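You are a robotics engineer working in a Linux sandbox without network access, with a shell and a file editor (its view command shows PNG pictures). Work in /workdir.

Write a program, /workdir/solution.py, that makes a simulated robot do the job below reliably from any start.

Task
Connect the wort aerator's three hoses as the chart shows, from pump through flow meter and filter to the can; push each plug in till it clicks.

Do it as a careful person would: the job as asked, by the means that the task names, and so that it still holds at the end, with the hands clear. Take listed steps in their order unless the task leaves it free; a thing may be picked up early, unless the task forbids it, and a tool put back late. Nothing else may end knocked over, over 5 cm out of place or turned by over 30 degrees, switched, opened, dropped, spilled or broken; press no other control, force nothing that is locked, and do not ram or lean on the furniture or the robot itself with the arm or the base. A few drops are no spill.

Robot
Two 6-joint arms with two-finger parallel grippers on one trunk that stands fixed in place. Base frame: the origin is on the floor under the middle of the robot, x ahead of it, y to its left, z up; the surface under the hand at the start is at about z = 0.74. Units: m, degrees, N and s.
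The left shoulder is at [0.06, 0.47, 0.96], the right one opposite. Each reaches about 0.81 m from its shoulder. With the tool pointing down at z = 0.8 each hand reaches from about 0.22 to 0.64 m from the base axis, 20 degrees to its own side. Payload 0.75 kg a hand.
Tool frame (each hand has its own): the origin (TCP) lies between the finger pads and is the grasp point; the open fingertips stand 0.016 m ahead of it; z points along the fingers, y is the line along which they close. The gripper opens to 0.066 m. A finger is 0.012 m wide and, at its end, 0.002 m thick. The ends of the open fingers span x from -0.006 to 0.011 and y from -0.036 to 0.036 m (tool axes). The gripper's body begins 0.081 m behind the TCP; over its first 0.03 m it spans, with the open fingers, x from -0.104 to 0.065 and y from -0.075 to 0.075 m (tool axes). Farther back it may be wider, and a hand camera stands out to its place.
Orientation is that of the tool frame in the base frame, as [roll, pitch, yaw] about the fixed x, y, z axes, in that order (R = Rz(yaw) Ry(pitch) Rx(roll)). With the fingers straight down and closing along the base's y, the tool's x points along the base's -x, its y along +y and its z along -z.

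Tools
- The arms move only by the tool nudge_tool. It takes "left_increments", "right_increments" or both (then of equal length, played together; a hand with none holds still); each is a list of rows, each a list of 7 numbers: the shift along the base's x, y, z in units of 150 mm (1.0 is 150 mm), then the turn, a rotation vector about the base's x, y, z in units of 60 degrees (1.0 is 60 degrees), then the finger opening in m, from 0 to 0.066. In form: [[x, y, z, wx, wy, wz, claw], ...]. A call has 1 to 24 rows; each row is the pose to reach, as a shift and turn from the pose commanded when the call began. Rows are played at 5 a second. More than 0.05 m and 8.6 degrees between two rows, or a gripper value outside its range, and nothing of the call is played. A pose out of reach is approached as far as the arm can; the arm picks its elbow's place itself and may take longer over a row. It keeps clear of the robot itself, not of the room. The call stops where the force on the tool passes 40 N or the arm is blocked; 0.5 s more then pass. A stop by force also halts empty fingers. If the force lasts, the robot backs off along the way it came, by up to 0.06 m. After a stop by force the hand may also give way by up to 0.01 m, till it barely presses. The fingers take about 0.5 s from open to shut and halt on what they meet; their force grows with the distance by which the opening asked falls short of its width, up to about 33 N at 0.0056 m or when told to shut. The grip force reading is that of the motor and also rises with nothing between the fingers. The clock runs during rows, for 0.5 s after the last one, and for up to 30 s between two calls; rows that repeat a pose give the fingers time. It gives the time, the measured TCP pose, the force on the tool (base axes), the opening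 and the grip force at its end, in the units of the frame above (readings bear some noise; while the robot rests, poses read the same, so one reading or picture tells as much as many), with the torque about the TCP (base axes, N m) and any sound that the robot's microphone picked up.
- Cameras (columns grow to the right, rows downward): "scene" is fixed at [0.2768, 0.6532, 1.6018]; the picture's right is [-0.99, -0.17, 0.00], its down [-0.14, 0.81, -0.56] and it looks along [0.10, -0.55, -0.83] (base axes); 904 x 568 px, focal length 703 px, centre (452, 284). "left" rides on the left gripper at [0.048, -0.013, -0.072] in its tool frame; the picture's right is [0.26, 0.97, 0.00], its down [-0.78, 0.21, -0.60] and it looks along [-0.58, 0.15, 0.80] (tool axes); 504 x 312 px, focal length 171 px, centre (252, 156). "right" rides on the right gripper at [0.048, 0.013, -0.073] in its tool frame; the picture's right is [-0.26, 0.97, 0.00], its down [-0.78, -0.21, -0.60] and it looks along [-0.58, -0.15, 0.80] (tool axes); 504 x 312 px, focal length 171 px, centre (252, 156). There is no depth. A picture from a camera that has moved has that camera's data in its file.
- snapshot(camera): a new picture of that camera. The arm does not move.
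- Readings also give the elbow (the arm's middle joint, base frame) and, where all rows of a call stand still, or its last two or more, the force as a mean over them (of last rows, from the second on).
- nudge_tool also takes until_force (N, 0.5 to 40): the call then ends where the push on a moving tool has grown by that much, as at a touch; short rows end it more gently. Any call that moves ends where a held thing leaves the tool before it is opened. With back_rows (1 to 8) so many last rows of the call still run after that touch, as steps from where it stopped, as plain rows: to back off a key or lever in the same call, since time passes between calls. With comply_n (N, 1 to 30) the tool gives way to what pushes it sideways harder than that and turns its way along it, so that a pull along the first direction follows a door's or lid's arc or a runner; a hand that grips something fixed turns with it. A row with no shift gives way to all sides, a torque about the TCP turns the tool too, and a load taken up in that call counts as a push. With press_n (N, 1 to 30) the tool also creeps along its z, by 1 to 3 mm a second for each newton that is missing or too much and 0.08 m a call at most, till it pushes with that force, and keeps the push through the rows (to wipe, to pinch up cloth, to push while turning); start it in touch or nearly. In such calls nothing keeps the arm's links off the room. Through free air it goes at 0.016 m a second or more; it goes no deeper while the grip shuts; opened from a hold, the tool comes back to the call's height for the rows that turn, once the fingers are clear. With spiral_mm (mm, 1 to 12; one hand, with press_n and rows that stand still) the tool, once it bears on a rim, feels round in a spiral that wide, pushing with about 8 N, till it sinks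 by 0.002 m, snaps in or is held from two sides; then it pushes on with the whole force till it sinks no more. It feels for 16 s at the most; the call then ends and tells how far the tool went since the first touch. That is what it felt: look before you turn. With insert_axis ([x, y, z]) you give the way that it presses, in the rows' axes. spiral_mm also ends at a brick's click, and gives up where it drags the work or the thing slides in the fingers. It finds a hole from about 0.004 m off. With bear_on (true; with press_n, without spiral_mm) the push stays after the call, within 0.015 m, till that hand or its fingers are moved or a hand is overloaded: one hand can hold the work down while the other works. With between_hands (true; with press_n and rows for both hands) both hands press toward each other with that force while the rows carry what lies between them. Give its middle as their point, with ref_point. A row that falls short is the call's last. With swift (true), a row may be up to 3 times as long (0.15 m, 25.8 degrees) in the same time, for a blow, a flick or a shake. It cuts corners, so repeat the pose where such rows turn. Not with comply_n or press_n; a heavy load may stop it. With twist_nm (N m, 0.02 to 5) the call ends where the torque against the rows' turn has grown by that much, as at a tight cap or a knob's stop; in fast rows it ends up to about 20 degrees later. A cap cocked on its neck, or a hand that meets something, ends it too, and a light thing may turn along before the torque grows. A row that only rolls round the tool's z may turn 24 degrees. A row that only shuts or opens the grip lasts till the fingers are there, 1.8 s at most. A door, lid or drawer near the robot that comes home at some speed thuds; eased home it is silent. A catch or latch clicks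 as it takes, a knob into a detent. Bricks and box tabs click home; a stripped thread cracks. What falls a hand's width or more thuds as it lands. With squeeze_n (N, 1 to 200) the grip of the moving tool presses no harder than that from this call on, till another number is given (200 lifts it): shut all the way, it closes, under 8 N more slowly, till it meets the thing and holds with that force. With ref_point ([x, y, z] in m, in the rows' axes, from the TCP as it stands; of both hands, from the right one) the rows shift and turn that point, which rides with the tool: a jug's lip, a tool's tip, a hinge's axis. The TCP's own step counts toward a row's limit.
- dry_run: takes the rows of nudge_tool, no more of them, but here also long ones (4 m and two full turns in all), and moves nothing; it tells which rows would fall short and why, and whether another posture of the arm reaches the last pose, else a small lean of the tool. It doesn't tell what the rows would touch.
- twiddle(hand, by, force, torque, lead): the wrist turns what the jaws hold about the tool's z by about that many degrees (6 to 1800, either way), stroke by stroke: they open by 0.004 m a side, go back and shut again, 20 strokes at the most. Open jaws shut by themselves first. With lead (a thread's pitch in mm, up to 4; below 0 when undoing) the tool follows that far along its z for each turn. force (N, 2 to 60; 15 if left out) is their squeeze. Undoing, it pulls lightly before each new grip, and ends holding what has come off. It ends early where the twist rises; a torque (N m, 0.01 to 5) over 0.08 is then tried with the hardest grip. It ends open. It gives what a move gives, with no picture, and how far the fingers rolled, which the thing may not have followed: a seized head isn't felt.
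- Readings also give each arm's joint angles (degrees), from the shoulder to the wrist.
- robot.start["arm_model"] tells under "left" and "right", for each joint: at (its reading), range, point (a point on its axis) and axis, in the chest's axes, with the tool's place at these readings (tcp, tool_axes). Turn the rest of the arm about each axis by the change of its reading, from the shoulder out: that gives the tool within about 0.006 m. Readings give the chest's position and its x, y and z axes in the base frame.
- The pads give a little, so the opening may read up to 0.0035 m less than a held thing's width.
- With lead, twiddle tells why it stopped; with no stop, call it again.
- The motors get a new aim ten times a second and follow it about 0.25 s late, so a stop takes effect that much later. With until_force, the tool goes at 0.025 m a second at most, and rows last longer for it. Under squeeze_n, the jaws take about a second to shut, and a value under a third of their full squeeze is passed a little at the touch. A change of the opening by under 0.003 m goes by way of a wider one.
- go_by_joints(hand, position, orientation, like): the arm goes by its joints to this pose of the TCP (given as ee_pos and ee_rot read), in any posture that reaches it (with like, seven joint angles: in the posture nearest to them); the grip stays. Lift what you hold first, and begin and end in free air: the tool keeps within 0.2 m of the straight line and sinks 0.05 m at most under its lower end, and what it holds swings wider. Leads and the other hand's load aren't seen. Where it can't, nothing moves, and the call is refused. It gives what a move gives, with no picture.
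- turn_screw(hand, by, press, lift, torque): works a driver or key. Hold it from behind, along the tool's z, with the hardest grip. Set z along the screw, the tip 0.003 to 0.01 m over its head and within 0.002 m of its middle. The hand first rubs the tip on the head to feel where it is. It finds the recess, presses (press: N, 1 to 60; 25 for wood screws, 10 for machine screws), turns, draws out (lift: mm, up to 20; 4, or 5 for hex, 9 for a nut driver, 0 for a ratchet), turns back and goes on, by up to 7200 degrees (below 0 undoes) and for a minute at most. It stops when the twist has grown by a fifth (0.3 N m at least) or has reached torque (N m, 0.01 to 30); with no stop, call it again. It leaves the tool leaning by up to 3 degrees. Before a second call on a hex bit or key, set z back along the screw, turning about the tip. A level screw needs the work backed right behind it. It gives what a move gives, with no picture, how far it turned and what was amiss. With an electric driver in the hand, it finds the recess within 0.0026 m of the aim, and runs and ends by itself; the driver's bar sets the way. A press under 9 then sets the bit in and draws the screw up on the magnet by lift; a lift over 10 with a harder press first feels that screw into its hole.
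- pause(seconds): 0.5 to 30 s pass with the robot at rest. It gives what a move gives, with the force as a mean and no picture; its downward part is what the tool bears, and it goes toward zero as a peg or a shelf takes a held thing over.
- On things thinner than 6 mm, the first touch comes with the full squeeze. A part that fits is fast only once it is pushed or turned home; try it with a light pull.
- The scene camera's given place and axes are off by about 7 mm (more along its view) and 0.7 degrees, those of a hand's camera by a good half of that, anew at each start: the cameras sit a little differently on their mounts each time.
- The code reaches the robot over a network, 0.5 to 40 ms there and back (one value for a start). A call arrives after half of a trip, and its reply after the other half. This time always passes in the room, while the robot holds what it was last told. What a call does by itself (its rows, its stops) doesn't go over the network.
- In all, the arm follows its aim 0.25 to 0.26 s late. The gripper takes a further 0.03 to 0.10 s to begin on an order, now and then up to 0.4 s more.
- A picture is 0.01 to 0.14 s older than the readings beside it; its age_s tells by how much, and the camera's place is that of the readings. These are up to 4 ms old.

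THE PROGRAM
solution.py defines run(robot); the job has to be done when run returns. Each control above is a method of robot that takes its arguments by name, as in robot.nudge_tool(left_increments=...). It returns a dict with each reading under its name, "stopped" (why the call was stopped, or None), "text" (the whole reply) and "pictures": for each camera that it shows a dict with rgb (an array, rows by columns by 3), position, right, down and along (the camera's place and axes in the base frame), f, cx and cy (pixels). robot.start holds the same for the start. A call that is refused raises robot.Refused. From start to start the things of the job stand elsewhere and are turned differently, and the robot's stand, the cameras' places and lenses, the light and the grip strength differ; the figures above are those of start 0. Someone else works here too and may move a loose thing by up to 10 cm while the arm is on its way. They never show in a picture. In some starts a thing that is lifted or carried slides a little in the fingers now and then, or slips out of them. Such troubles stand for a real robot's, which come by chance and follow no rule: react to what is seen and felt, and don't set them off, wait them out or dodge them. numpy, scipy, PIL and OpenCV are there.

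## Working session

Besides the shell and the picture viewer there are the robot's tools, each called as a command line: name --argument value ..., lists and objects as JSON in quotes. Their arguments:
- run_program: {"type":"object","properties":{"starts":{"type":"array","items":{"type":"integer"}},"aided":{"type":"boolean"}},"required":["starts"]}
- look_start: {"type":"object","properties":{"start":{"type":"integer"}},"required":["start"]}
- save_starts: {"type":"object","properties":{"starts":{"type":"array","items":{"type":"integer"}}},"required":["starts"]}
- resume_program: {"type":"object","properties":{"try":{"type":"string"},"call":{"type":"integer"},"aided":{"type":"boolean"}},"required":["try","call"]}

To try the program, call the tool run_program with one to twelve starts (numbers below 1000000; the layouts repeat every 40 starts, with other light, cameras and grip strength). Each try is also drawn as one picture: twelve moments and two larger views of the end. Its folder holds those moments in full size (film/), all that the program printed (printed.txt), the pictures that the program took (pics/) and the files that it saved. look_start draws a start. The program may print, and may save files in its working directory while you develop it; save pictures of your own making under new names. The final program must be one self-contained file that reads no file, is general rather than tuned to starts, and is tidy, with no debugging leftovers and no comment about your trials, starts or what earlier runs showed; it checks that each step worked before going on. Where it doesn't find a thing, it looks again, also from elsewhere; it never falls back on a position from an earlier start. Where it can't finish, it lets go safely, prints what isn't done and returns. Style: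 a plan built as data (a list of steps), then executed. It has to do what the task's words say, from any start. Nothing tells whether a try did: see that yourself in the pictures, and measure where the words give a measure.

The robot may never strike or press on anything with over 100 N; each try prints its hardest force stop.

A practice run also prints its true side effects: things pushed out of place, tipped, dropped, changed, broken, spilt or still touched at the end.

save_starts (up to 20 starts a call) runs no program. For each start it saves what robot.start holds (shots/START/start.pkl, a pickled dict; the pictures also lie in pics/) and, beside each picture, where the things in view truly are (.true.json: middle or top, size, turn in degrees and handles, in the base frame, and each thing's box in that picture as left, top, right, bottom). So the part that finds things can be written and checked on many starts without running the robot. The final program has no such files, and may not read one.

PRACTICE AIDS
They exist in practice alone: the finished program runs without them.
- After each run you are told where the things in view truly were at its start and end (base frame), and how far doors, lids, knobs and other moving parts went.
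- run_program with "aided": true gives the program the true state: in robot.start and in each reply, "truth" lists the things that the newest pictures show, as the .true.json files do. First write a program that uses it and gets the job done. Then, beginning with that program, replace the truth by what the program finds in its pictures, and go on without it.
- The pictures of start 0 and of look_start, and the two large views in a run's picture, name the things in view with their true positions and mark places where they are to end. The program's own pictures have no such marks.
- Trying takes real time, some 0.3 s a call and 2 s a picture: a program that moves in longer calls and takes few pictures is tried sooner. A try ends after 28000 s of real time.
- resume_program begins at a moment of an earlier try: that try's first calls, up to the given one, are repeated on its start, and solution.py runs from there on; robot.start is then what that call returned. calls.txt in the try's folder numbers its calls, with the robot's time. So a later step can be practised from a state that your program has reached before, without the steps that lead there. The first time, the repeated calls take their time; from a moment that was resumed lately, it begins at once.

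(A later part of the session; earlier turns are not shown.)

```bash
cd /workdir && sed -n 900,1400p solution.py
```

```text
        ways = [[], [drawn_back(goal)], [drawn_back(start)], [drawn_back(start), drawn_back(goal)]]
        ways += [way for via in (upright, inward)
                 for way in ([via], [drawn_back(start), via, drawn_back(goal)])]
        ease = min(0, arm.ease(start), arm.ease(goal)) - 2
        room = min(0.005, *(self.rig.clearance(p, arm.span) for p in (start, goal))) - 0.002
        for way in ways:
            stops = [start, *way, goal]
            if all(arm.ease(pose) > ease and self.rig.clearance(pose, arm.span) > room
                   for leg in zip(stops, stops[1:]) for pose in arm.path(*leg, step=0.02)):
                for via in way:
                    arm.move(via, step, rest=0)
                return arm.move(goal, step, rest)
        raise Trouble(f"the {arm.name} arm has no clear way")

    def park(self, arm):
        home = np.array([0.22, arm.side * 0.38, 1.03])
        if np.linalg.norm(arm.pose[0] - home) > 0.04:
            self.travel(arm, (home, tool_axes(0, 0)), rest=0)

    def use(self, arm):
        """Gets the other arm out of the way."""
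        self.park(self.other(arm))

    def look_from(self, arm, position, heading, tilt):
        """A picture from a place, with the hand rolled as the wrist needs; None if out of reach."""
        for roll in (0, 10, -10, 20, -20, 30):
            pose = np.array(position), tool_axes(arm.side * heading, tilt, arm.side * roll)
            if arm.ease(pose) > 8 and self.free(arm, pose):
                self.use(arm)
                self.travel(arm, pose)
                return arm.look()
        return None

    # ------------------------------------------------------------ the survey

    def find_row(self):
        """Roughly, the distance of the row of sockets and the middle of it."""
        mouths, looks = [], []
        for x, y, z, tilt in ((0.29, 0.2, 0.98, 32), (0.3, 0.3, 0.92, 42), (0.32, 0.12, 0.92, 42)):
            for arm in self.arms:
                view = self.look_from(arm, (x, arm.side * y, z), 0, tilt)
                if view:
                    looks.append((view, find_sockets(view, np.arange(*ROW_RANGE, 0.05))))
                    mouths += [view.meet(pixel, 2, SOCKET_Z) for pixel in looks[-1][1]]
            face_x = np.median([m[0] for m in mouths] or [0])
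            ys = [m[1] for m in mouths if abs(m[0] - face_x) < 0.05]
            if len(ys) >= 5 and np.ptp(ys) > 0.35:
                return face_x, (max(ys) + min(ys)) / 2, looks
        raise Trouble("the sockets are not in sight")

    def survey(self):
        """Locates and names the six sockets, from further places if the first do not do."""
        for arm in self.arms:
            arm.grip(WIDE)
        self.rig.face_x, middle, looks = self.find_row()
        face_xs = self.rig.face_x + np.array([-0.025, 0, 0.025])
        for places in (self.SURVEY, self.SECOND_SURVEY):
            for arm in self.arms[::-1]:
                for (back, offset, height), heading, tilt in places:
                    place = (self.rig.face_x - back, middle + arm.side * offset, BENCH_Z + height)
                    view = self.look_from(arm, place, heading, tilt)
                    if view:
                        looks.append((view, find_sockets(view, face_xs)))
            heels = {arm: find_heels([view for view, _ in looks if view.arm is arm])
                     for arm in self.arms}
            if self.rig.measure(looks, heels):
                return True
        raise Trouble("the six sockets could not all be made out")

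    # ------------------------------------------------------------ finding plugs

    @property
    def bench(self):
        """The x and y ranges in which the hoses may lie."""
        ys = self.rig.ys.values()
        return (0.1, self.rig.face_x + 0.07), (min(ys) - 0.3, max(ys) + 0.33)

    def loose_plugs(self, view):
        colours = [colour for colour in HUES if len(self.rig.anchors(colour)) < 2]
        seats = [view.meet(view.project(self.rig.seat(socket)), 2, LYING_Z)
                 for socket in self.rig.seated]
        return [plug for plug in find_plugs(view, colours, *self.bench)
                if all(distance(plug.centre, seat) > 0.025 for seat in seats)]

    def sighting(self, view, plugs, own):
        """One of the plugs in a view, with the other plugs and hoses as things in the way."""
        outline = grid(np.linspace(-0.02, 0.02, 9), (-0.007, 0, 0.007), 0).reshape(-1, 3)
        loose = [plug.centre + outline @ [plug.axis, np.cross(Z, plug.axis), Z]
                 for plug in plugs if plug is not own]
        fast = [self.rig.seat(socket) - np.outer(np.arange(0, 0.07, 0.005), X)
                for socket in self.rig.seated]
        for colour in HUES.keys() - {own.colour}:
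            kind = fast if self.rig.anchors(colour) else loose
            kind.append(hose_points(view, colour, *self.bench))
        nothing = np.zeros((0, 3))
        return Sighting(view, own, np.vstack([nothing, *loose]), np.vstack([nothing, *fast]))

    def scan(self, arm):
        """Yields views of an arm's half of the bench, each from another place, with their plugs."""
        for (back, offset, height), tilt in self.SCAN:
            arm.grip(WIDE)
            view = self.look_from(arm, (self.rig.face_x - back, self.rig.middle + arm.side * offset,
                                        BENCH_Z + height), 0, tilt)
            if view:
                yield view, self.loose_plugs(view)

    def choose_hoses(self):
        """The hose that lies nearest to the devices goes in first, so that no other covers it."""
        nearest = dict.fromkeys(HUES, 0.0)
        for arm in self.arms:
            for _, plugs in islice(self.scan(arm), 1):
                for plug in plugs:
                    nearest[plug.colour] = max(nearest[plug.colour], plug.centre[0])
        for ends, colour in zip(CHART, sorted(nearest, key=nearest.get, reverse=True)):
            self.hoses.update(dict.fromkeys(ends, colour))
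        return True

    def search(self, socket):
        """Sights the loose plug of a socket's hose that is nearest to it; None if none shows."""
        arm, colour, found = self.arm_for(socket), self.hoses[socket], []
        for scout in (arm, self.other(arm)):
            for view, plugs in self.scan(scout):
                found += [(view, plugs, plug) for plug in plugs if plug.colour == colour]
                if found:
                    view, plugs, plug = max(found, key=lambda f: arm.side * f[2].centre[1])
                    on_this_side = arm.side * (plug.centre[1] - self.rig.middle) > 0
                    if on_this_side or scout is not arm or self.rig.anchors(colour):
                        return self.sighting(view, plugs, plug)
        return None

    def look_again(self, arm, earlier):
        """A close look at a plug that has been sighted from farther off."""
        view, sought = arm.look(), earlier.plug
        plugs = self.loose_plugs(view)
        same = [plug for plug in plugs
                if plug.colour == sought.colour and distance(plug.centre, sought.centre) < 0.15]
        if not same:
            raise Trouble(f"the {sought.colour} plug is no longer where it was")
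        now = self.sighting(view, plugs, min(same, key=lambda p: distance(p.centre, sought.centre)))
        farther = np.linalg.norm(earlier.loose - now.plug.centre, axis=1) > 0.04
        return replace(now, loose=np.concatenate([earlier.loose[farther], now.loose]),
                       fast=earlier.fast)

    # ------------------------------------------------------------ taking hold

    def possible(self, grip):
        """Whether the hand can get down to a grip without touching the robot or a device."""
        position, axes = grip.pose()
        return (position + axes @ PALM)[0] > PLATFORM_X and all(
            self.free(grip.arm, grip.pose(raised), grip.opening) for raised in (0, 0.025, 0.05))

    def tries_at(self, socket, point):
        return sum(distance(point, tried) < 0.015 for tried in self.tried[socket])

    def working_grip(self, socket, sighting):
        """A grip with which the plug can be pushed home. Loose hoses are avoided at first."""
        grips = barrel_grips(self.arm_for(socket), sighting.plug,
                             range(-32, 33, 8), range(-18, 19, 6), [GRIP_TILT])
        crowded = len(self.tried[socket]) >= 3
        return next((grip for grip in grips
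                     if self.tries_at(socket, grip.point) < 2 and grip.avoids(sighting.fast, 0.005)
                     and (grip.avoids(sighting.loose) or crowded and grip.opening < 0.03)
                     and self.possible(grip)), None)

    def hover(self, grip):
        """Brings the open fingers over a grip."""
        arm = grip.arm
        self.use(arm)
        position, axes = grip.pose(0.05)
        above = position + 0.04 * Z, axes
        arm.opening = grip.opening
        if distance(arm.pose[0], position) > 0.04 and self.free(arm, above, grip.opening):
            self.travel(arm, above, rest=0)
        self.travel(arm, (position, axes))

    def take(self, grip):
        """Goes down from over a grip, shuts the fingers and checks that they hold."""
        arm = grip.arm
        arm.load, arm.opening = grip, grip.opening
        arm.settle(grip.pose(0.02), 0.0012, tries=3)
        arm.move(grip.pose(), step=0.012, rest=1, touching=True)
        above = arm.pose[0][2] - grip.pose()[0][2]
        if above > 0.0065:
            raise Trouble(f"the {arm.name} fingers came down on something")
        if above > 0.001:
            arm.ease_off(above * Z)
        arm.shut_on(grip.radius)
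        held = grip.plug.moved(inverted(arm.pose))
        arm.held = Plug(held.colour, held.centre * [1, 0, 1], unit(held.axis * [1, 0, 1]))

    def lift(self, arm, height):
        """Takes what is held away from the sockets and the bench's edge, and up to a height."""
        position, axes = arm.pose
        x = np.clip(position[0], self.rig.face_x - SAFE_DEPTH + 0.03, self.rig.face_x - 0.08)
        if abs(x - position[0]) > 0.02:
            rise = 0.015 if x < position[0] else 0.03
            self.travel(arm, (np.r_[x, position[1], position[2] + rise], axes), step=0.015, rest=0)
        self.travel(arm, (np.r_[x, position[1], height], axes), step=0.025, rest=0)

    def set_down(self, grip):
        self.travel(grip.arm, grip.pose(0.05), step=0.025, rest=1)
        grip.arm.move(grip.pose(0.004), step=0.02, rest=1, touching=True)
        self.let_go(grip.arm)

    def let_go(self, arm):
        """Opens the fingers and draws them off upward."""
        arm.grip(arm.opening or min(arm.load.opening if arm.load else WIDE, 0.03))
        arm.held = arm.load = None
        position, axes = arm.pose
        away = -finger_direction(axes) - 0.2 * axes[:, 2]
        arm.move((position + 0.025 * away, axes), step=0.02, rest=0)
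        arm.move((position + 0.045 * away + 0.02 * Z, axes), rest=0)

    # ------------------------------------------------------------ moving a plug to a better place

    def free_places(self, socket, sighting):
        """Places in front of a socket where its plug is easily picked up, the handiest first."""
        arm, plug, places = self.arm_for(socket), sighting.plug, []
        least = min(0.03 + 0.012 * len(self.tried[socket]), 0.09)
        taken = np.concatenate([sighting.loose, sighting.fast])
        anchors = self.rig.anchors(plug.colour)
        for back, aside, heading in product(np.arange(0.07, 0.2, 0.02),
                                            np.arange(-0.08, 0.23, 0.02), (0, 25, 50, 75)):
            centre = np.r_[self.rig.mouth(socket)[:2] + [-back, arm.side * aside], LYING_Z]
            place = Plug(plug.colour, centre, level(arm.side * heading))
            grips = islice(barrel_grips(arm, place, [0], [0, 10, -10], [GRIP_TILT]), 0, None, 2)
            if (distance(centre, plug.centre) > least and back + 0.08 * place.axis[0] < SAFE_DEPTH
                    and all(distance(centre, anchor) < HOSE_LENGTH - 0.09 for anchor in anchors)
                    and any(arm.ease(grip.pose()) > 6 and self.possible(grip) for grip in grips)):
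                room = np.linalg.norm(taken - centre + 0.01 * place.axis, axis=1).min(initial=0.045)
                way = distance(centre, plug.centre) + 0.08 * distance(place.axis, plug.axis)
                places.append((way - 6 * room, place))
        return [place for _, place in sorted(places, key=lambda p: p[0])]

    def rough_grips(self, socket, sighting, seen):
        """Any grips on a plug or on its hose that will do to move it, the most promising first."""
        def drawbacks(grip):
            return (self.tries_at(socket, grip.point)
                    + 12 * distance(grip.point, sighting.plug.centre)
                    + 0.5 * (not grip.avoids(sighting.fast, 0.008))
                    + 1.2 * (not grip.avoids(sighting.loose)))

        arms = sorted(self.arms, key=lambda arm: distance(arm.shoulder, sighting.plug.centre))
        grips = list(hose_grips(arms, sighting))
        for arm, along in product(arms, (-0.0035, 0.005) if seen else ()):
            grips += barrel_grips(arm, sighting.plug, (0, 15, -15, 30, -30), (0, 12, -12, 24, -24),
                                  (10, 28, -15), along)
        return sorted((grip for grip in grips if grip.avoids(sighting.fast, 0.002)), key=drawbacks)

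    def moves(self, grip, places, pulls):
        """Where a grip may put its load down: safe on the bench, and with no hose stretched."""
        moves = []
        if distance(grip.point, grip.plug.centre) < 0.09:
            moves += map(grip.at, places)
        if grip.radius == HOSE_RADIUS:
            moves += [pulled for pulled in grip.pulls(pulls)
                      if all(distance(pulled.point, anchor) < distance(grip.point, anchor) + 0.02
                             for anchor in self.rig.anchors(grip.plug.colour))]
        nearest = min(self.rig.face_x - SAFE_DEPTH, grip.point[0])
        return (laid for laid in moves if laid.point[0] > nearest and self.possible(laid))

    def shift(self, socket, sighting, seen=True):
        """Moves a plug that cannot be picked up properly where it lies."""
        grips = self.rough_grips(socket, sighting, seen)
        places = self.free_places(socket, sighting) if seen else []
        pulls = [0.08] if seen else [0.24, 0.2, 0.16, 0.12, 0.08]
        for count in (12, 100):
            for grip in islice(filter(self.possible, grips), 30):
                for laid in self.moves(grip, places[:count], pulls):
                    self.tried[socket].append(grip.point)
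                    self.hover(grip)
                    self.take(grip)
                    self.lift(grip.arm, BENCH_Z + 0.06)
                    return self.set_down(laid)
        self.tried[socket].append(sighting.plug.centre + Z)
        raise Trouble(f"the {sighting.plug.colour} plug lies where neither hand can take it")

    def draw_into_sight(self, socket):
        """Pulls at the hose of a plug that does not show, going by the view with most of it."""
        colour, edge_x = self.hoses[socket], self.rig.face_x - BENCH_DEPTH
        looks = [(hose_points(view, colour, (edge_x, self.rig.face_x), self.bench[1]), view, plugs)
                 for arm in self.arms for view, plugs in islice(self.scan(arm), 1)]
        if all(len(hose) < 100 for hose, _, _ in looks):
            raise Trouble(f"the {colour} hose is not in sight")
        hose, view, plugs = max(looks, key=lambda look: len(look[0]))
        plug = hidden_plug(colour, hose, self.arm_for(socket).side, edge_x)
        self.shift(socket, self.sighting(view, plugs, plug), seen=False)

    def pick_up(self, socket):
        """Takes up the plug for a socket, or else moves it; tells whether it is held."""
        sighting = self.search(socket)
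        if not sighting:
            self.draw_into_sight(socket)
            return False
        grip = self.working_grip(socket, sighting)
        for _ in range(3):
            if not grip:
                break
            try:
                self.hover(grip)
                sighting = self.look_again(grip.arm, sighting)
            except Trouble:
                self.tried[socket].append(grip.point)
                raise
            planned, grip = grip, self.working_grip(socket, sighting)
            if grip and distance(grip.point, planned.point) < 0.02:
                self.tried[socket].append(grip.point)
                self.take(grip)
                self.lift(grip.arm, CARRY_Z)
                return True
        self.shift(socket, sighting)
        return False

    # ------------------------------------------------------------ plugging in

    def aim(self, arm, socket):
        """The hand's pose with its plug home in a socket, rolled as wrist and devices allow."""
        tilt = np.degrees(np.arctan2(arm.held.axis[2], -arm.held.axis[0]))
        tip, poses = arm.held.centre + PLUG_TIP * arm.held.axis, []
        for extra, roll in product((0, 2, -2, 4), range(-35, 36, 5)):
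            axes = tool_axes(0, tilt + extra, roll)
            position = self.rig.seat(socket) + PLUG_TIP * X - axes @ tip
            ease = min(arm.ease((position - back * X, axes)) for back in (0, 0.05, 0.11))
            room = self.rig.clearance((position, axes), arm.width, fingers=False)
            if ease > 0 and room > -0.003:
                merit = min(ease, 14) + 1000 * min(room, 0.004) - 0.15 * abs(roll) - 2 * abs(extra)
                poses.append((merit, (position, axes)))
        if not poses:
            raise Trouble(f"the plug sits askew in the {arm.name} fingers")
        return max(poses, key=lambda p: p[0])[1]

    def measure_held(self, arm, socket):
        """Looks, in front of a socket, at how the plug sits in the fingers: it may have slid."""
        position, axes = self.aim(arm, socket)
        _, tilt, roll = tool_angles(axes)
        gate = position + [-0.11, 0, 0.005], tool_axes(0, tilt - 8, roll)
        if distance(arm.pose[0][1:], position[1:]) > 0.03:
            self.travel(arm, (np.r_[gate[0][:2], CARRY_Z], gate[1]), step=0.025, rest=0)
        arm.move(gate, step=0.025)
        view = arm.look()
        seen, shown = match_plug(view, arm.held.moved(view.hand), view.hand[1][:, 1],
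                                 (*REAR_EDGES, FRONT_EDGE), self.IN_FINGERS)
        if shown[0] < 0.2 or seen.tail_shows(view, seen.colour, 0.008) < 0.5:
            raise Trouble(f"the plug does not show in the {arm.name} fingers")
        arm.held = seen.moved(inverted(view.hand))

    def press(self, arm, socket, seated):
        """Pushes the held plug ever harder toward its seat; tells whether it has entered."""
        position, axes = seated
        arm.sounds.clear()
        with suppress(Trouble):
            if arm.pose[0][0] < position[0] - 0.012:
                arm.move((position - 0.010 * X, axes), step=0.005, rest=1, touching=True, push=0.3)
            for force in (1.5, 3, 4.5, 6, 7.5):
                ahead = np.r_[arm.pose[0][0] + 0.004, position[1:]]
                arm.move((ahead, axes), step=0.01, touching=True, push=force)
                short = position - arm.pose[0]
                on_rim = force >= 3 and short[0] > 0.0105
                astray = short[0] < -0.008 or np.linalg.norm(short[1:]) > 0.006
                if "snap" in arm.sounds or on_rim or astray:
                    break
        entered = "snap" in arm.sounds or arm.pose[0][0] > position[0] - 0.007
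        if entered:
            self.rig.seated[socket], arm.held = arm.held.colour, None
            arm.move(arm.pose, step=0.02, rest=1, touching=True)
        if "snap" in arm.sounds:
            self.allowed_gap[socket] = 0.004
        return entered

    def insert(self, socket):
        """Tries the likeliest places of the socket's bore in turn until the held plug goes in."""
        arm = self.arm_for(socket)
        offsets = grid(0, *[np.arange(-0.006, 0.0061, 0.0005)] * 2).reshape(-1, 3)
        catches = np.linalg.norm(offsets[:, None] - offsets, axis=2) < 0.0018
        chance = np.exp(-np.sum(offsets ** 2, axis=1) / (2 * 0.002 ** 2))
        for _ in range(7):
            self.measure_held(arm, socket)
            position, axes = self.aim(arm, socket)
            target = position + offsets[np.argmax(catches @ chance)]
            arm.move((target - 0.05 * X, axes), step=0.025)
            for back in (0.03, 0.021, 0.0185, 0.016):
                arm.move((target - back * X, axes), step=0.02, rest=1)
                if back < 0.03 and distance(arm.pose[0][1:], target[1:]) < 0.001:
                    break
            tried = (arm.pose[0] - position) * [0, 1, 1]
            if self.press(arm, socket, (target, axes)):
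                return self.let_go(arm)
            chance *= 1 - 0.7 * np.exp(-(np.linalg.norm(offsets - tried, axis=1) / 0.002) ** 4)
            drawn_back = np.r_[position[0] - 0.04, arm.pose[0][1:]]
            arm.move((drawn_back, axes), step=0.02, rest=1, touching=True)
        raise Trouble("the plug does not find the bore")

    def gap(self, socket):
        """How far the plug in a socket is seen to stand out from its seat."""
        arm, seat = self.arm_for(socket), self.rig.seat(socket)
        expected = Plug(self.rig.seated[socket], seat - 0.005 * X, X)
        for back, height, tilt in ((0.035, 0.07, 27), (0.05, 0.085, 32), (0.08, 0.06, 40)):
            view = self.look_from(arm, seat + [-back, 0, height], 0, tilt)
            if view:
                seen, shown = match_plug(view, expected, Y, REAR_EDGES, self.IN_SOCKET)
                if shown[0] > 0.25 and shown[3] > 0.35:
                    return seat[0] - seen.centre[0] - 0.0007
        del self.rig.seated[socket]
        self.allowed_gap[socket] = -np.inf
        raise Trouble("no plug shows in the socket")

    def push_on(self, socket, gap):
        """Takes a fresh hold of a plug that is not all the way in, and pushes again."""
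        arm = self.arm_for(socket)
        plug = Plug(self.rig.seated[socket], LYING_Z * Z, X)
        straight = next(barrel_grips(arm, plug, [0], [0], [GRIP_TILT]))
        arm.grip(straight.opening)
        arm.held = straight.plug.moved(inverted(straight.pose()))
        position, axes = self.aim(arm, socket)
        start, down = position - gap * X, finger_direction(axes)
        self.travel(arm, (start - 0.05 * down, axes))
        arm.settle((start - 0.02 * down, axes), 0.001, tries=3)
        arm.settle((start, axes), 0.0008)
        arm.shut_on(PLUG_RADIUS)
        self.allowed_gap[socket] = 0.0012
        self.press(arm, socket, (position, axes))
        self.let_go(arm)

    # ------------------------------------------------------------ steps

    def connect(self, socket):
        """Does the next thing that a socket needs; tells whether its plug is seen to be home."""
        if socket not in self.rig.seated:
            if not self.pick_up(socket):
                return False
            self.insert(socket)
        gap = self.gap(socket)
        if gap > self.allowed_gap[socket]:
            self.push_on(socket, gap)
            return False
        self.allowed_gap[socket] = min(self.allowed_gap[socket], max(gap, -0.001) + 0.0012)
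        return True

    def recover(self):
        """Puts back whatever is carried and takes the hands off the bench."""
        for arm in self.arms:
            with suppress(Trouble):
                if arm.held and arm.load and arm.width > 0.002:
                    self.lift(arm, max(arm.pose[0][2], BENCH_Z + 0.06))
                    self.set_down(arm.load)
            with suppress(Trouble):
                if not arm.opening or arm.pose[0][2] < CARRY_Z:
                    self.let_go(arm)

    def withdraw(self):
        for arm in self.arms:
            self.park(arm)
        return True


# ---------------------------------------------------------------- the plan

@dataclass
class Step:
    """Something to get done: `action` is tried again until it reports success."""
    name: str
    action: object
    arguments: tuple = ()
    tries: int = 3


CHART_ORDER = [socket for ends in CHART for socket in ends]
PLAN = [
    Step("find the sockets", Job.survey),
    Step("choose a hose for each link", Job.choose_hoses),
    *(Step(f"plug into {socket}", Job.connect, (socket,), 20) for socket in CHART_ORDER),
    *(Step(f"check {socket} again", Job.connect, (socket,), 12) for socket in CHART_ORDER),
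    Step("take the hands away", Job.withdraw),
]


def carry_out(job, step):
    """Gives up after the step's tries, or when one and the same trouble keeps coming."""
    troubles = Counter()
    for _ in range(step.tries):
        try:
            if step.action(job, *step.arguments):
                return True
        except Trouble as trouble:
            print(f"{step.name}: {trouble}")
            job.recover()
            troubles[str(trouble)] += 1
            if troubles[str(trouble)] == 6:
                break
    return False


def run(robot):
    job = Job(robot)
    for number, step in enumerate(PLAN):
        if not carry_out(job, step):
            carry_out(job, PLAN[-1])
            print("Not done:", "; ".join(left.name for left in PLAN[number:-1] or [step]))
            return
    print("All six plugs are home.")
```

run_program --starts '[25,26,27,28,29,30,31,32,33,34,35,36]' --aided false

```text
start 25: the program ran to its end; ended at 386 s after 235 calls; force stops 0; side effects: none; picture: runs/033_start25/film.png
truly, at the start (base frame, m): yellow hose middle [0.346, 0.011, 0.744]; hose plug middle [0.333, 0.273, 0.748], turned -175.0 degrees; hose plug middle [0.383, -0.248, 0.748], turned 6.0 degrees; red hose middle [0.499, 0.091, 0.744]; hose plug middle [0.516, 0.352, 0.748], turned 178.0 degrees; hose plug middle [0.505, -0.171, 0.748], turned 0.0 degrees; blue hose middle [0.46, 0.112, 0.744]; hose plug middle [0.47, 0.373, 0.748], turned 180.0 degrees; hose plug middle [0.473, -0.15, 0.748], turned 1.0 degrees
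truly, at the end (base frame, m): yellow hose middle [0.448, -0.066, 0.768]; hose plug middle [0.556, 0.105, 0.79], turned 87.0 degrees; hose plug middle [0.556, -0.24, 0.79], turned -86.0 degrees; red hose middle [0.446, 0.155, 0.762]; hose plug middle [0.556, 0.32, 0.79], turned 89.0 degrees; hose plug middle [0.556, -0.01, 0.79], turned -167.0 degrees; blue hose middle [0.432, 0.048, 0.762]; hose plug middle [0.556, 0.175, 0.79], turned 86.0 degrees; hose plug middle [0.556, -0.08, 0.79], turned 95.0 degrees
All six plugs are home.

start 26: the program ran to its end; ended at 390 s after 236 calls; force stops 0; side effects: none; picture: runs/033_start26/film.png
truly, at the start (base frame, m): yellow hose middle [0.307, -0.046, 0.744]; hose plug middle [0.322, 0.215, 0.748], turned 178.0 degrees; hose plug middle [0.315, -0.308, 0.748], turned 0.0 degrees; red hose middle [0.473, -0.019, 0.744]; hose plug middle [0.435, 0.239, 0.748], turned -170.0 degrees; hose plug middle [0.535, -0.273, 0.748], turned 12.0 degrees; blue hose middle [0.465, 0.008, 0.746]; hose plug middle [0.531, 0.259, 0.748], turned 175.0 degrees; hose plug middle [0.448, -0.247, 0.748], turned 10.0 degrees
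truly, at the end (base frame, m): yellow hose middle [0.448, -0.166, 0.767]; hose plug middle [0.556, 0.005, 0.79], turned -85.0 degrees; hose plug middle [0.556, -0.34, 0.79], turned 129.0 degrees; red hose middle [0.446, 0.055, 0.762]; hose plug middle [0.556, 0.22, 0.79], turned 82.0 degrees; hose plug middle [0.556, -0.11, 0.79], turned -94.0 degrees; blue hose middle [0.432, -0.054, 0.762]; hose plug middle [0.556, 0.075, 0.79], turned -84.0 degrees; hose plug middle [0.556, -0.18, 0.79], turned 94.0 degrees; funnel lid middle [0.405, 0.65, 0.752], turned -90.0 degrees
All six plugs are home.

start 27: the program ran to its end; ended at 227 s after 134 calls; force stops 0; side effects: none; picture: runs/033_start27/film.png
truly, at the start (base frame, m): yellow hose middle [0.356, 0.075, 0.744]; hose plug middle [0.421, 0.329, 0.748], turned 167.0 degrees; hose plug middle [0.314, -0.183, 0.748], turned -11.0 degrees; red hose middle [0.45, -0.08, 0.744]; hose plug middle [0.461, 0.182, 0.748], turned 180.0 degrees; hose plug middle [0.463, -0.341, 0.748], turned 1.0 degrees; blue hose middle [0.299, 0.005, 0.744]; hose plug middle [0.352, 0.261, 0.748], turned 170.0 degrees; hose plug middle [0.27, -0.255, 0.748], turned -9.0 degrees
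truly, at the end (base frame, m): yellow hose middle [0.356, 0.075, 0.744]; hose plug middle [0.421, 0.329, 0.748], turned 167.0 degrees; hose plug middle [0.314, -0.183, 0.748], turned -11.0 degrees; red hose middle [0.45, -0.08, 0.744]; hose plug middle [0.461, 0.182, 0.748], turned 180.0 degrees; hose plug middle [0.463, -0.341, 0.748], turned 1.0 degrees; blue hose middle [0.299, 0.005, 0.744]; hose plug middle [0.352, 0.261, 0.748], turned 170.0 degrees; hose plug middle [0.27, -0.255, 0.748], turned -9.0 degrees
find the sockets: the six sockets could not all be made out
find the sockets: the six sockets could not all be made out
find the sockets: the six sockets could not all be made out
Not done: find the sockets; choose a hose for each link; plug into pump OUT; plug into meter IN; plug into meter OUT; plug into filter IN; plug into filter OUT; plug into can AIR; check pump OUT again; check meter IN again; check meter OUT again; check filter IN again; check filter OUT again; check can AIR again

start 28: the program ran to its end; ended at 421 s after 259 calls; force stops 0; side effects: none; picture: runs/033_start28/film.png
truly, at the start (base frame, m): yellow hose middle [0.427, 0.125, 0.745]; hose plug middle [0.396, 0.383, 0.748], turned 9.0 degrees; hose plug middle [0.485, -0.129, 0.748], turned -172.0 degrees; red hose middle [0.415, 0.03, 0.747]; hose plug middle [0.469, 0.273, 0.75], turned -64.0 degrees; hose plug middle [0.477, -0.213, 0.748], turned -152.0 degrees; blue hose middle [0.469, -0.025, 0.744]; hose plug middle [0.451, 0.234, 0.748], turned -167.0 degrees; hose plug middle [0.508, -0.283, 0.748], turned 7.0 degrees
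truly, at the end (base frame, m): yellow hose middle [0.394, 0.004, 0.772]; hose plug middle [0.506, 0.125, 0.79], turned 85.0 degrees; hose plug middle [0.506, -0.13, 0.79], turned 92.0 degrees; red hose middle [0.416, -0.088, 0.782]; hose plug middle [0.506, 0.055, 0.79], turned 88.0 degrees; hose plug middle [0.506, -0.29, 0.79], turned 93.0 degrees; blue hose middle [0.396, 0.095, 0.771]; hose plug middle [0.506, 0.27, 0.79], turned -91.0 degrees; hose plug middle [0.506, -0.06, 0.79], turned 74.0 degrees
All six plugs are home.

start 29: the program ran to its end; ended at 368 s after 233 calls; force stops 0; side effects: none; picture: runs/033_start29/film.png
truly, at the start (base frame, m): yellow hose middle [0.348, 0.013, 0.744]; hose plug middle [0.329, 0.273, 0.748], turned -171.0 degrees; hose plug middle [0.393, -0.244, 0.748], turned 7.0 degrees; red hose middle [0.296, -0.067, 0.744]; hose plug middle [0.31, 0.194, 0.748], turned 5.0 degrees; hose plug middle [0.289, -0.329, 0.748], turned -3.0 degrees; blue hose middle [0.355, -0.072, 0.746]; hose plug middle [0.391, 0.185, 0.748], turned 178.0 degrees; hose plug middle [0.355, -0.332, 0.748], turned -1.0 degrees; hose chart middle [0.727, 0.006, 0.898], turned -74.0 degrees
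truly, at the end (base frame, m): yellow hose middle [0.345, 0.054, 0.763]; hose plug middle [0.456, 0.22, 0.79], turned 90.0 degrees; hose plug middle [0.455, -0.11, 0.79], turned -85.0 degrees; red hose middle [0.348, -0.165, 0.769]; hose plug middle [0.456, 0.005, 0.79], turned -70.0 degrees; hose plug middle [0.456, -0.34, 0.79], turned 88.0 degrees; blue hose middle [0.332, -0.054, 0.762]; hose plug middle [0.456, 0.075, 0.79], turned 83.0 degrees; hose plug middle [0.456, -0.18, 0.79], turned 91.0 degrees
All six plugs are home.

start 30: the program ran to its end; ended at 390 s after 238 calls; force stops 0; side effects: none; picture: runs/033_start30/film.png
truly, at the start (base frame, m): yellow hose middle [0.374, 0.165, 0.744]; hose plug middle [0.422, 0.422, 0.748], turned 171.0 degrees; hose plug middle [0.349, -0.096, 0.748], turned -7.0 degrees; red hose middle [0.433, 0.097, 0.744]; hose plug middle [0.447, 0.359, 0.748], turned 179.0 degrees; hose plug middle [0.44, -0.164, 0.748], turned 0.0 degrees; blue hose middle [0.472, -0.013, 0.744]; hose plug middle [0.503, 0.247, 0.748], turned 175.0 degrees; hose plug middle [0.463, -0.275, 0.748], turned -4.0 degrees
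truly, at the end (base frame, m): yellow hose middle [0.447, -0.066, 0.769]; hose plug middle [0.556, 0.105, 0.79], turned 107.0 degrees; hose plug middle [0.556, -0.24, 0.79], turned -90.0 degrees; red hose middle [0.432, 0.047, 0.762]; hose plug middle [0.556, 0.175, 0.79], turned -91.0 degrees; hose plug middle [0.556, -0.08, 0.79], turned -155.0 degrees; blue hose middle [0.446, 0.155, 0.763]; hose plug middle [0.556, 0.32, 0.79], turned 90.0 degrees; hose plug middle [0.556, -0.01, 0.79], turned -90.0 degrees
All six plugs are home.

start 31: the program ran to its end; ended at 385 s after 242 calls; force stops 0; side effects: none; picture: runs/033_start31/film.png
truly, at the start (base frame, m): yellow hose middle [0.328, 0.206, 0.744]; hose plug middle [0.341, 0.467, 0.748], turned 179.0 degrees; hose plug middle [0.339, -0.056, 0.748], turned 1.0 degrees; red hose middle [0.41, 0.093, 0.744]; hose plug middle [0.374, 0.352, 0.748], turned -170.0 degrees; hose plug middle [0.469, -0.162, 0.748], turned 11.0 degrees; blue hose middle [0.355, 0.091, 0.744]; hose plug middle [0.308, 0.347, 0.748], turned -42.0 degrees; hose plug middle [0.425, -0.162, 0.748], turned 13.0 degrees; hose chart middle [0.691, 0.189, 0.898], turned -93.0 degrees
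truly, at the end (base frame, m): yellow hose middle [0.348, -0.065, 0.767]; hose plug middle [0.456, 0.105, 0.79], turned 75.0 degrees; hose plug middle [0.456, -0.24, 0.79], turned -95.0 degrees; red hose middle [0.346, 0.155, 0.762]; hose plug middle [0.456, 0.32, 0.79], turned 87.0 degrees; hose plug middle [0.456, -0.01, 0.79], turned 88.0 degrees; blue hose middle [0.332, 0.047, 0.762]; hose plug middle [0.456, 0.175, 0.79], turned -86.0 degrees; hose plug middle [0.456, -0.08, 0.79], turned 107.0 degrees
All six plugs are home.

start 32: the program ran to its end; ended at 370 s after 232 calls; force stops 0; side effects: none; picture: runs/033_start32/film.png
truly, at the start (base frame, m): yellow hose middle [0.275, 0.027, 0.744]; hose plug middle [0.277, 0.289, 0.748], turned -179.0 degrees; hose plug middle [0.296, -0.234, 0.748], turned 3.0 degrees; red hose middle [0.409, -0.076, 0.744]; hose plug middle [0.48, 0.176, 0.748], turned 166.0 degrees; hose plug middle [0.361, -0.334, 0.748], turned -12.0 degrees; blue hose middle [0.494, 0.034, 0.744]; hose plug middle [0.491, 0.296, 0.748], turned -178.0 degrees; hose plug middle [0.519, -0.226, 0.748], turned 3.0 degrees
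truly, at the end (base frame, m): yellow hose middle [0.397, -0.115, 0.768]; hose plug middle [0.506, 0.055, 0.79], turned 67.0 degrees; hose plug middle [0.506, -0.29, 0.789], turned -155.0 degrees; red hose middle [0.382, -0.005, 0.76]; hose plug middle [0.506, 0.125, 0.79], turned 31.0 degrees; hose plug middle [0.506, -0.13, 0.79], turned 99.0 degrees; blue hose middle [0.394, 0.106, 0.766]; hose plug middle [0.506, 0.27, 0.79], turned 87.0 degrees; hose plug middle [0.505, -0.06, 0.79], turned 89.0 degrees
All six plugs are home.

start 33: the program ran to its end; ended at 650 s after 419 calls; force stops 0; side effects: aer hose yellow b on the floor; picture: runs/033_start33/film.png
truly, at the start (base frame, m): yellow hose middle [0.346, -0.002, 0.744]; hose plug middle [0.33, 0.26, 0.748], turned -175.0 degrees; hose plug middle [0.379, -0.261, 0.748], turned -177.0 degrees; red hose middle [0.384, -0.06, 0.744]; hose plug middle [0.398, 0.201, 0.748], turned 179.0 degrees; hose plug middle [0.396, -0.321, 0.748], turned 0.0 degrees; blue hose middle [0.404, -0.145, 0.744]; hose plug middle [0.378, 0.116, 0.748], turned -34.0 degrees; hose plug middle [0.44, -0.404, 0.748], turned 6.0 degrees; hose chart middle [0.68, -0.031, 0.898], turned -102.0 degrees
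truly, at the end (base frame, m): red hose middle [0.331, -0.103, 0.763]; hose plug middle [0.456, 0.025, 0.79], turned -86.0 degrees; hose plug middle [0.456, -0.23, 0.79], turned -107.0 degrees; blue hose middle [0.346, 0.002, 0.763]; hose plug middle [0.456, 0.17, 0.79], turned -88.0 degrees; hose plug middle [0.455, -0.16, 0.79], turned -90.0 degrees; funnel lid middle [0.305, 0.6, 0.752], turned -90.0 degrees; gasket ring middle [0.435, 0.548, 0.755], turned -90.0 degrees; sintered disc middle [0.505, 0.548, 0.757], turned -90.0 degrees; gasket ring middle [0.435, 0.632, 0.755], turned -90.0 degrees; funnel lid middle [0.305, 0.7, 0.752], turned -90.0 degrees; drying board middle [0.47, 0.59, 0.746], turned -90.0 degrees
plug into filter OUT: the yellow hose is not in sight
plug into filter OUT: the yellow hose is not in sight
plug into filter OUT: the yellow hose is not in sight
plug into filter OUT: the yellow hose is not in sight
plug into filter OUT: the yellow hose is not in sight
plug into filter OUT: the yellow hose is not in sight
Not done: plug into filter OUT; plug into can AIR; check pump OUT again; check meter IN again; check meter OUT again; check filter IN again; check filter OUT again; check can AIR again

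start 34: the program ran to its end; ended at 362 s after 223 calls; force stops 0; side effects: none; picture: runs/033_start34/film.png
truly, at the start (base frame, m): yellow hose middle [0.403, 0.245, 0.744]; hose plug middle [0.458, 0.501, 0.748], turned 167.0 degrees; hose plug middle [0.375, -0.016, 0.748], turned 176.0 degrees; red hose middle [0.417, 0.104, 0.744]; hose plug middle [0.463, 0.362, 0.748], turned 172.0 degrees; hose plug middle [0.386, -0.157, 0.748], turned -9.0 degrees; blue hose middle [0.282, 0.117, 0.744]; hose plug middle [0.276, 0.379, 0.748], turned -177.0 degrees; hose plug middle [0.31, -0.143, 0.748], turned 4.0 degrees; hose chart middle [0.731, 0.245, 0.898], turned -106.0 degrees
truly, at the end (base frame, m): yellow hose middle [0.381, 0.099, 0.763]; hose plug middle [0.506, 0.225, 0.79], turned 90.0 degrees; hose plug middle [0.506, -0.03, 0.79], turned 89.0 degrees; red hose middle [0.395, 0.204, 0.761]; hose plug middle [0.506, 0.37, 0.79], turned 87.0 degrees; hose plug middle [0.505, 0.04, 0.79], turned -143.0 degrees; blue hose middle [0.399, -0.016, 0.768]; hose plug middle [0.506, 0.155, 0.79], turned 76.0 degrees; hose plug middle [0.506, -0.19, 0.79], turned -91.0 degrees
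All six plugs are home.

start 35: the program ran to its end; ended at 404 s after 252 calls; force stops 0; side effects: none; picture: runs/033_start35/film.png
truly, at the start (base frame, m): yellow hose middle [0.342, 0.08, 0.744]; hose plug middle [0.302, 0.339, 0.748], turned -172.0 degrees; hose plug middle [0.402, -0.175, 0.748], turned 9.0 degrees; red hose middle [0.295, -0.028, 0.745]; hose plug middle [0.373, 0.216, 0.748], turned 163.0 degrees; hose plug middle [0.275, -0.284, 0.748], turned -7.0 degrees; blue hose middle [0.443, -0.036, 0.744]; hose plug middle [0.42, 0.224, 0.748], turned -173.0 degrees; hose plug middle [0.487, -0.294, 0.748], turned 8.0 degrees
truly, at the end (base frame, m): yellow hose middle [0.339, -0.083, 0.763]; hose plug middle [0.456, 0.075, 0.79], turned -53.0 degrees; hose plug middle [0.456, -0.18, 0.79], turned 92.0 degrees; red hose middle [0.359, -0.146, 0.768]; hose plug middle [0.456, 0.005, 0.79], turned 82.0 degrees; hose plug middle [0.456, -0.34, 0.79], turned 97.0 degrees; blue hose middle [0.346, 0.053, 0.763]; hose plug middle [0.456, 0.22, 0.79], turned 90.0 degrees; hose plug middle [0.456, -0.11, 0.79], turned 95.0 degrees; funnel lid middle [0.305, 0.65, 0.752], turned -90.0 degrees; gasket ring middle [0.435, 0.598, 0.755], turned -90.0 degrees
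All six plugs are home.

start 36: the program ran to its end; ended at 371 s after 238 calls; force stops 0; side effects: none; picture: runs/033_start36/film.png
truly, at the start (base frame, m): yellow hose middle [0.253, 0.092, 0.744]; hose plug middle [0.261, 0.353, 0.748], turned 180.0 degrees; hose plug middle [0.267, -0.17, 0.748], turned 2.0 degrees; red hose middle [0.367, 0.071, 0.744]; hose plug middle [0.343, 0.326, 0.748], turned -7.0 degrees; hose plug middle [0.429, -0.181, 0.748], turned 4.0 degrees; blue hose middle [0.349, 0.007, 0.746]; hose plug middle [0.376, 0.263, 0.748], turned 177.0 degrees; hose plug middle [0.375, -0.25, 0.748], turned 3.0 degrees
truly, at the end (base frame, m): yellow hose middle [0.347, -0.065, 0.768]; hose plug middle [0.455, 0.105, 0.79], turned 47.0 degrees; hose plug middle [0.456, -0.24, 0.79], turned -91.0 degrees; red hose middle [0.345, 0.156, 0.762]; hose plug middle [0.456, 0.32, 0.79], turned 84.0 degrees; hose plug middle [0.455, -0.01, 0.789], turned -116.0 degrees; blue hose middle [0.332, 0.045, 0.761]; hose plug middle [0.456, 0.175, 0.79], turned -75.0 degrees; hose plug middle [0.456, -0.08, 0.79], turned 105.0 degrees
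All six plugs are home.
```

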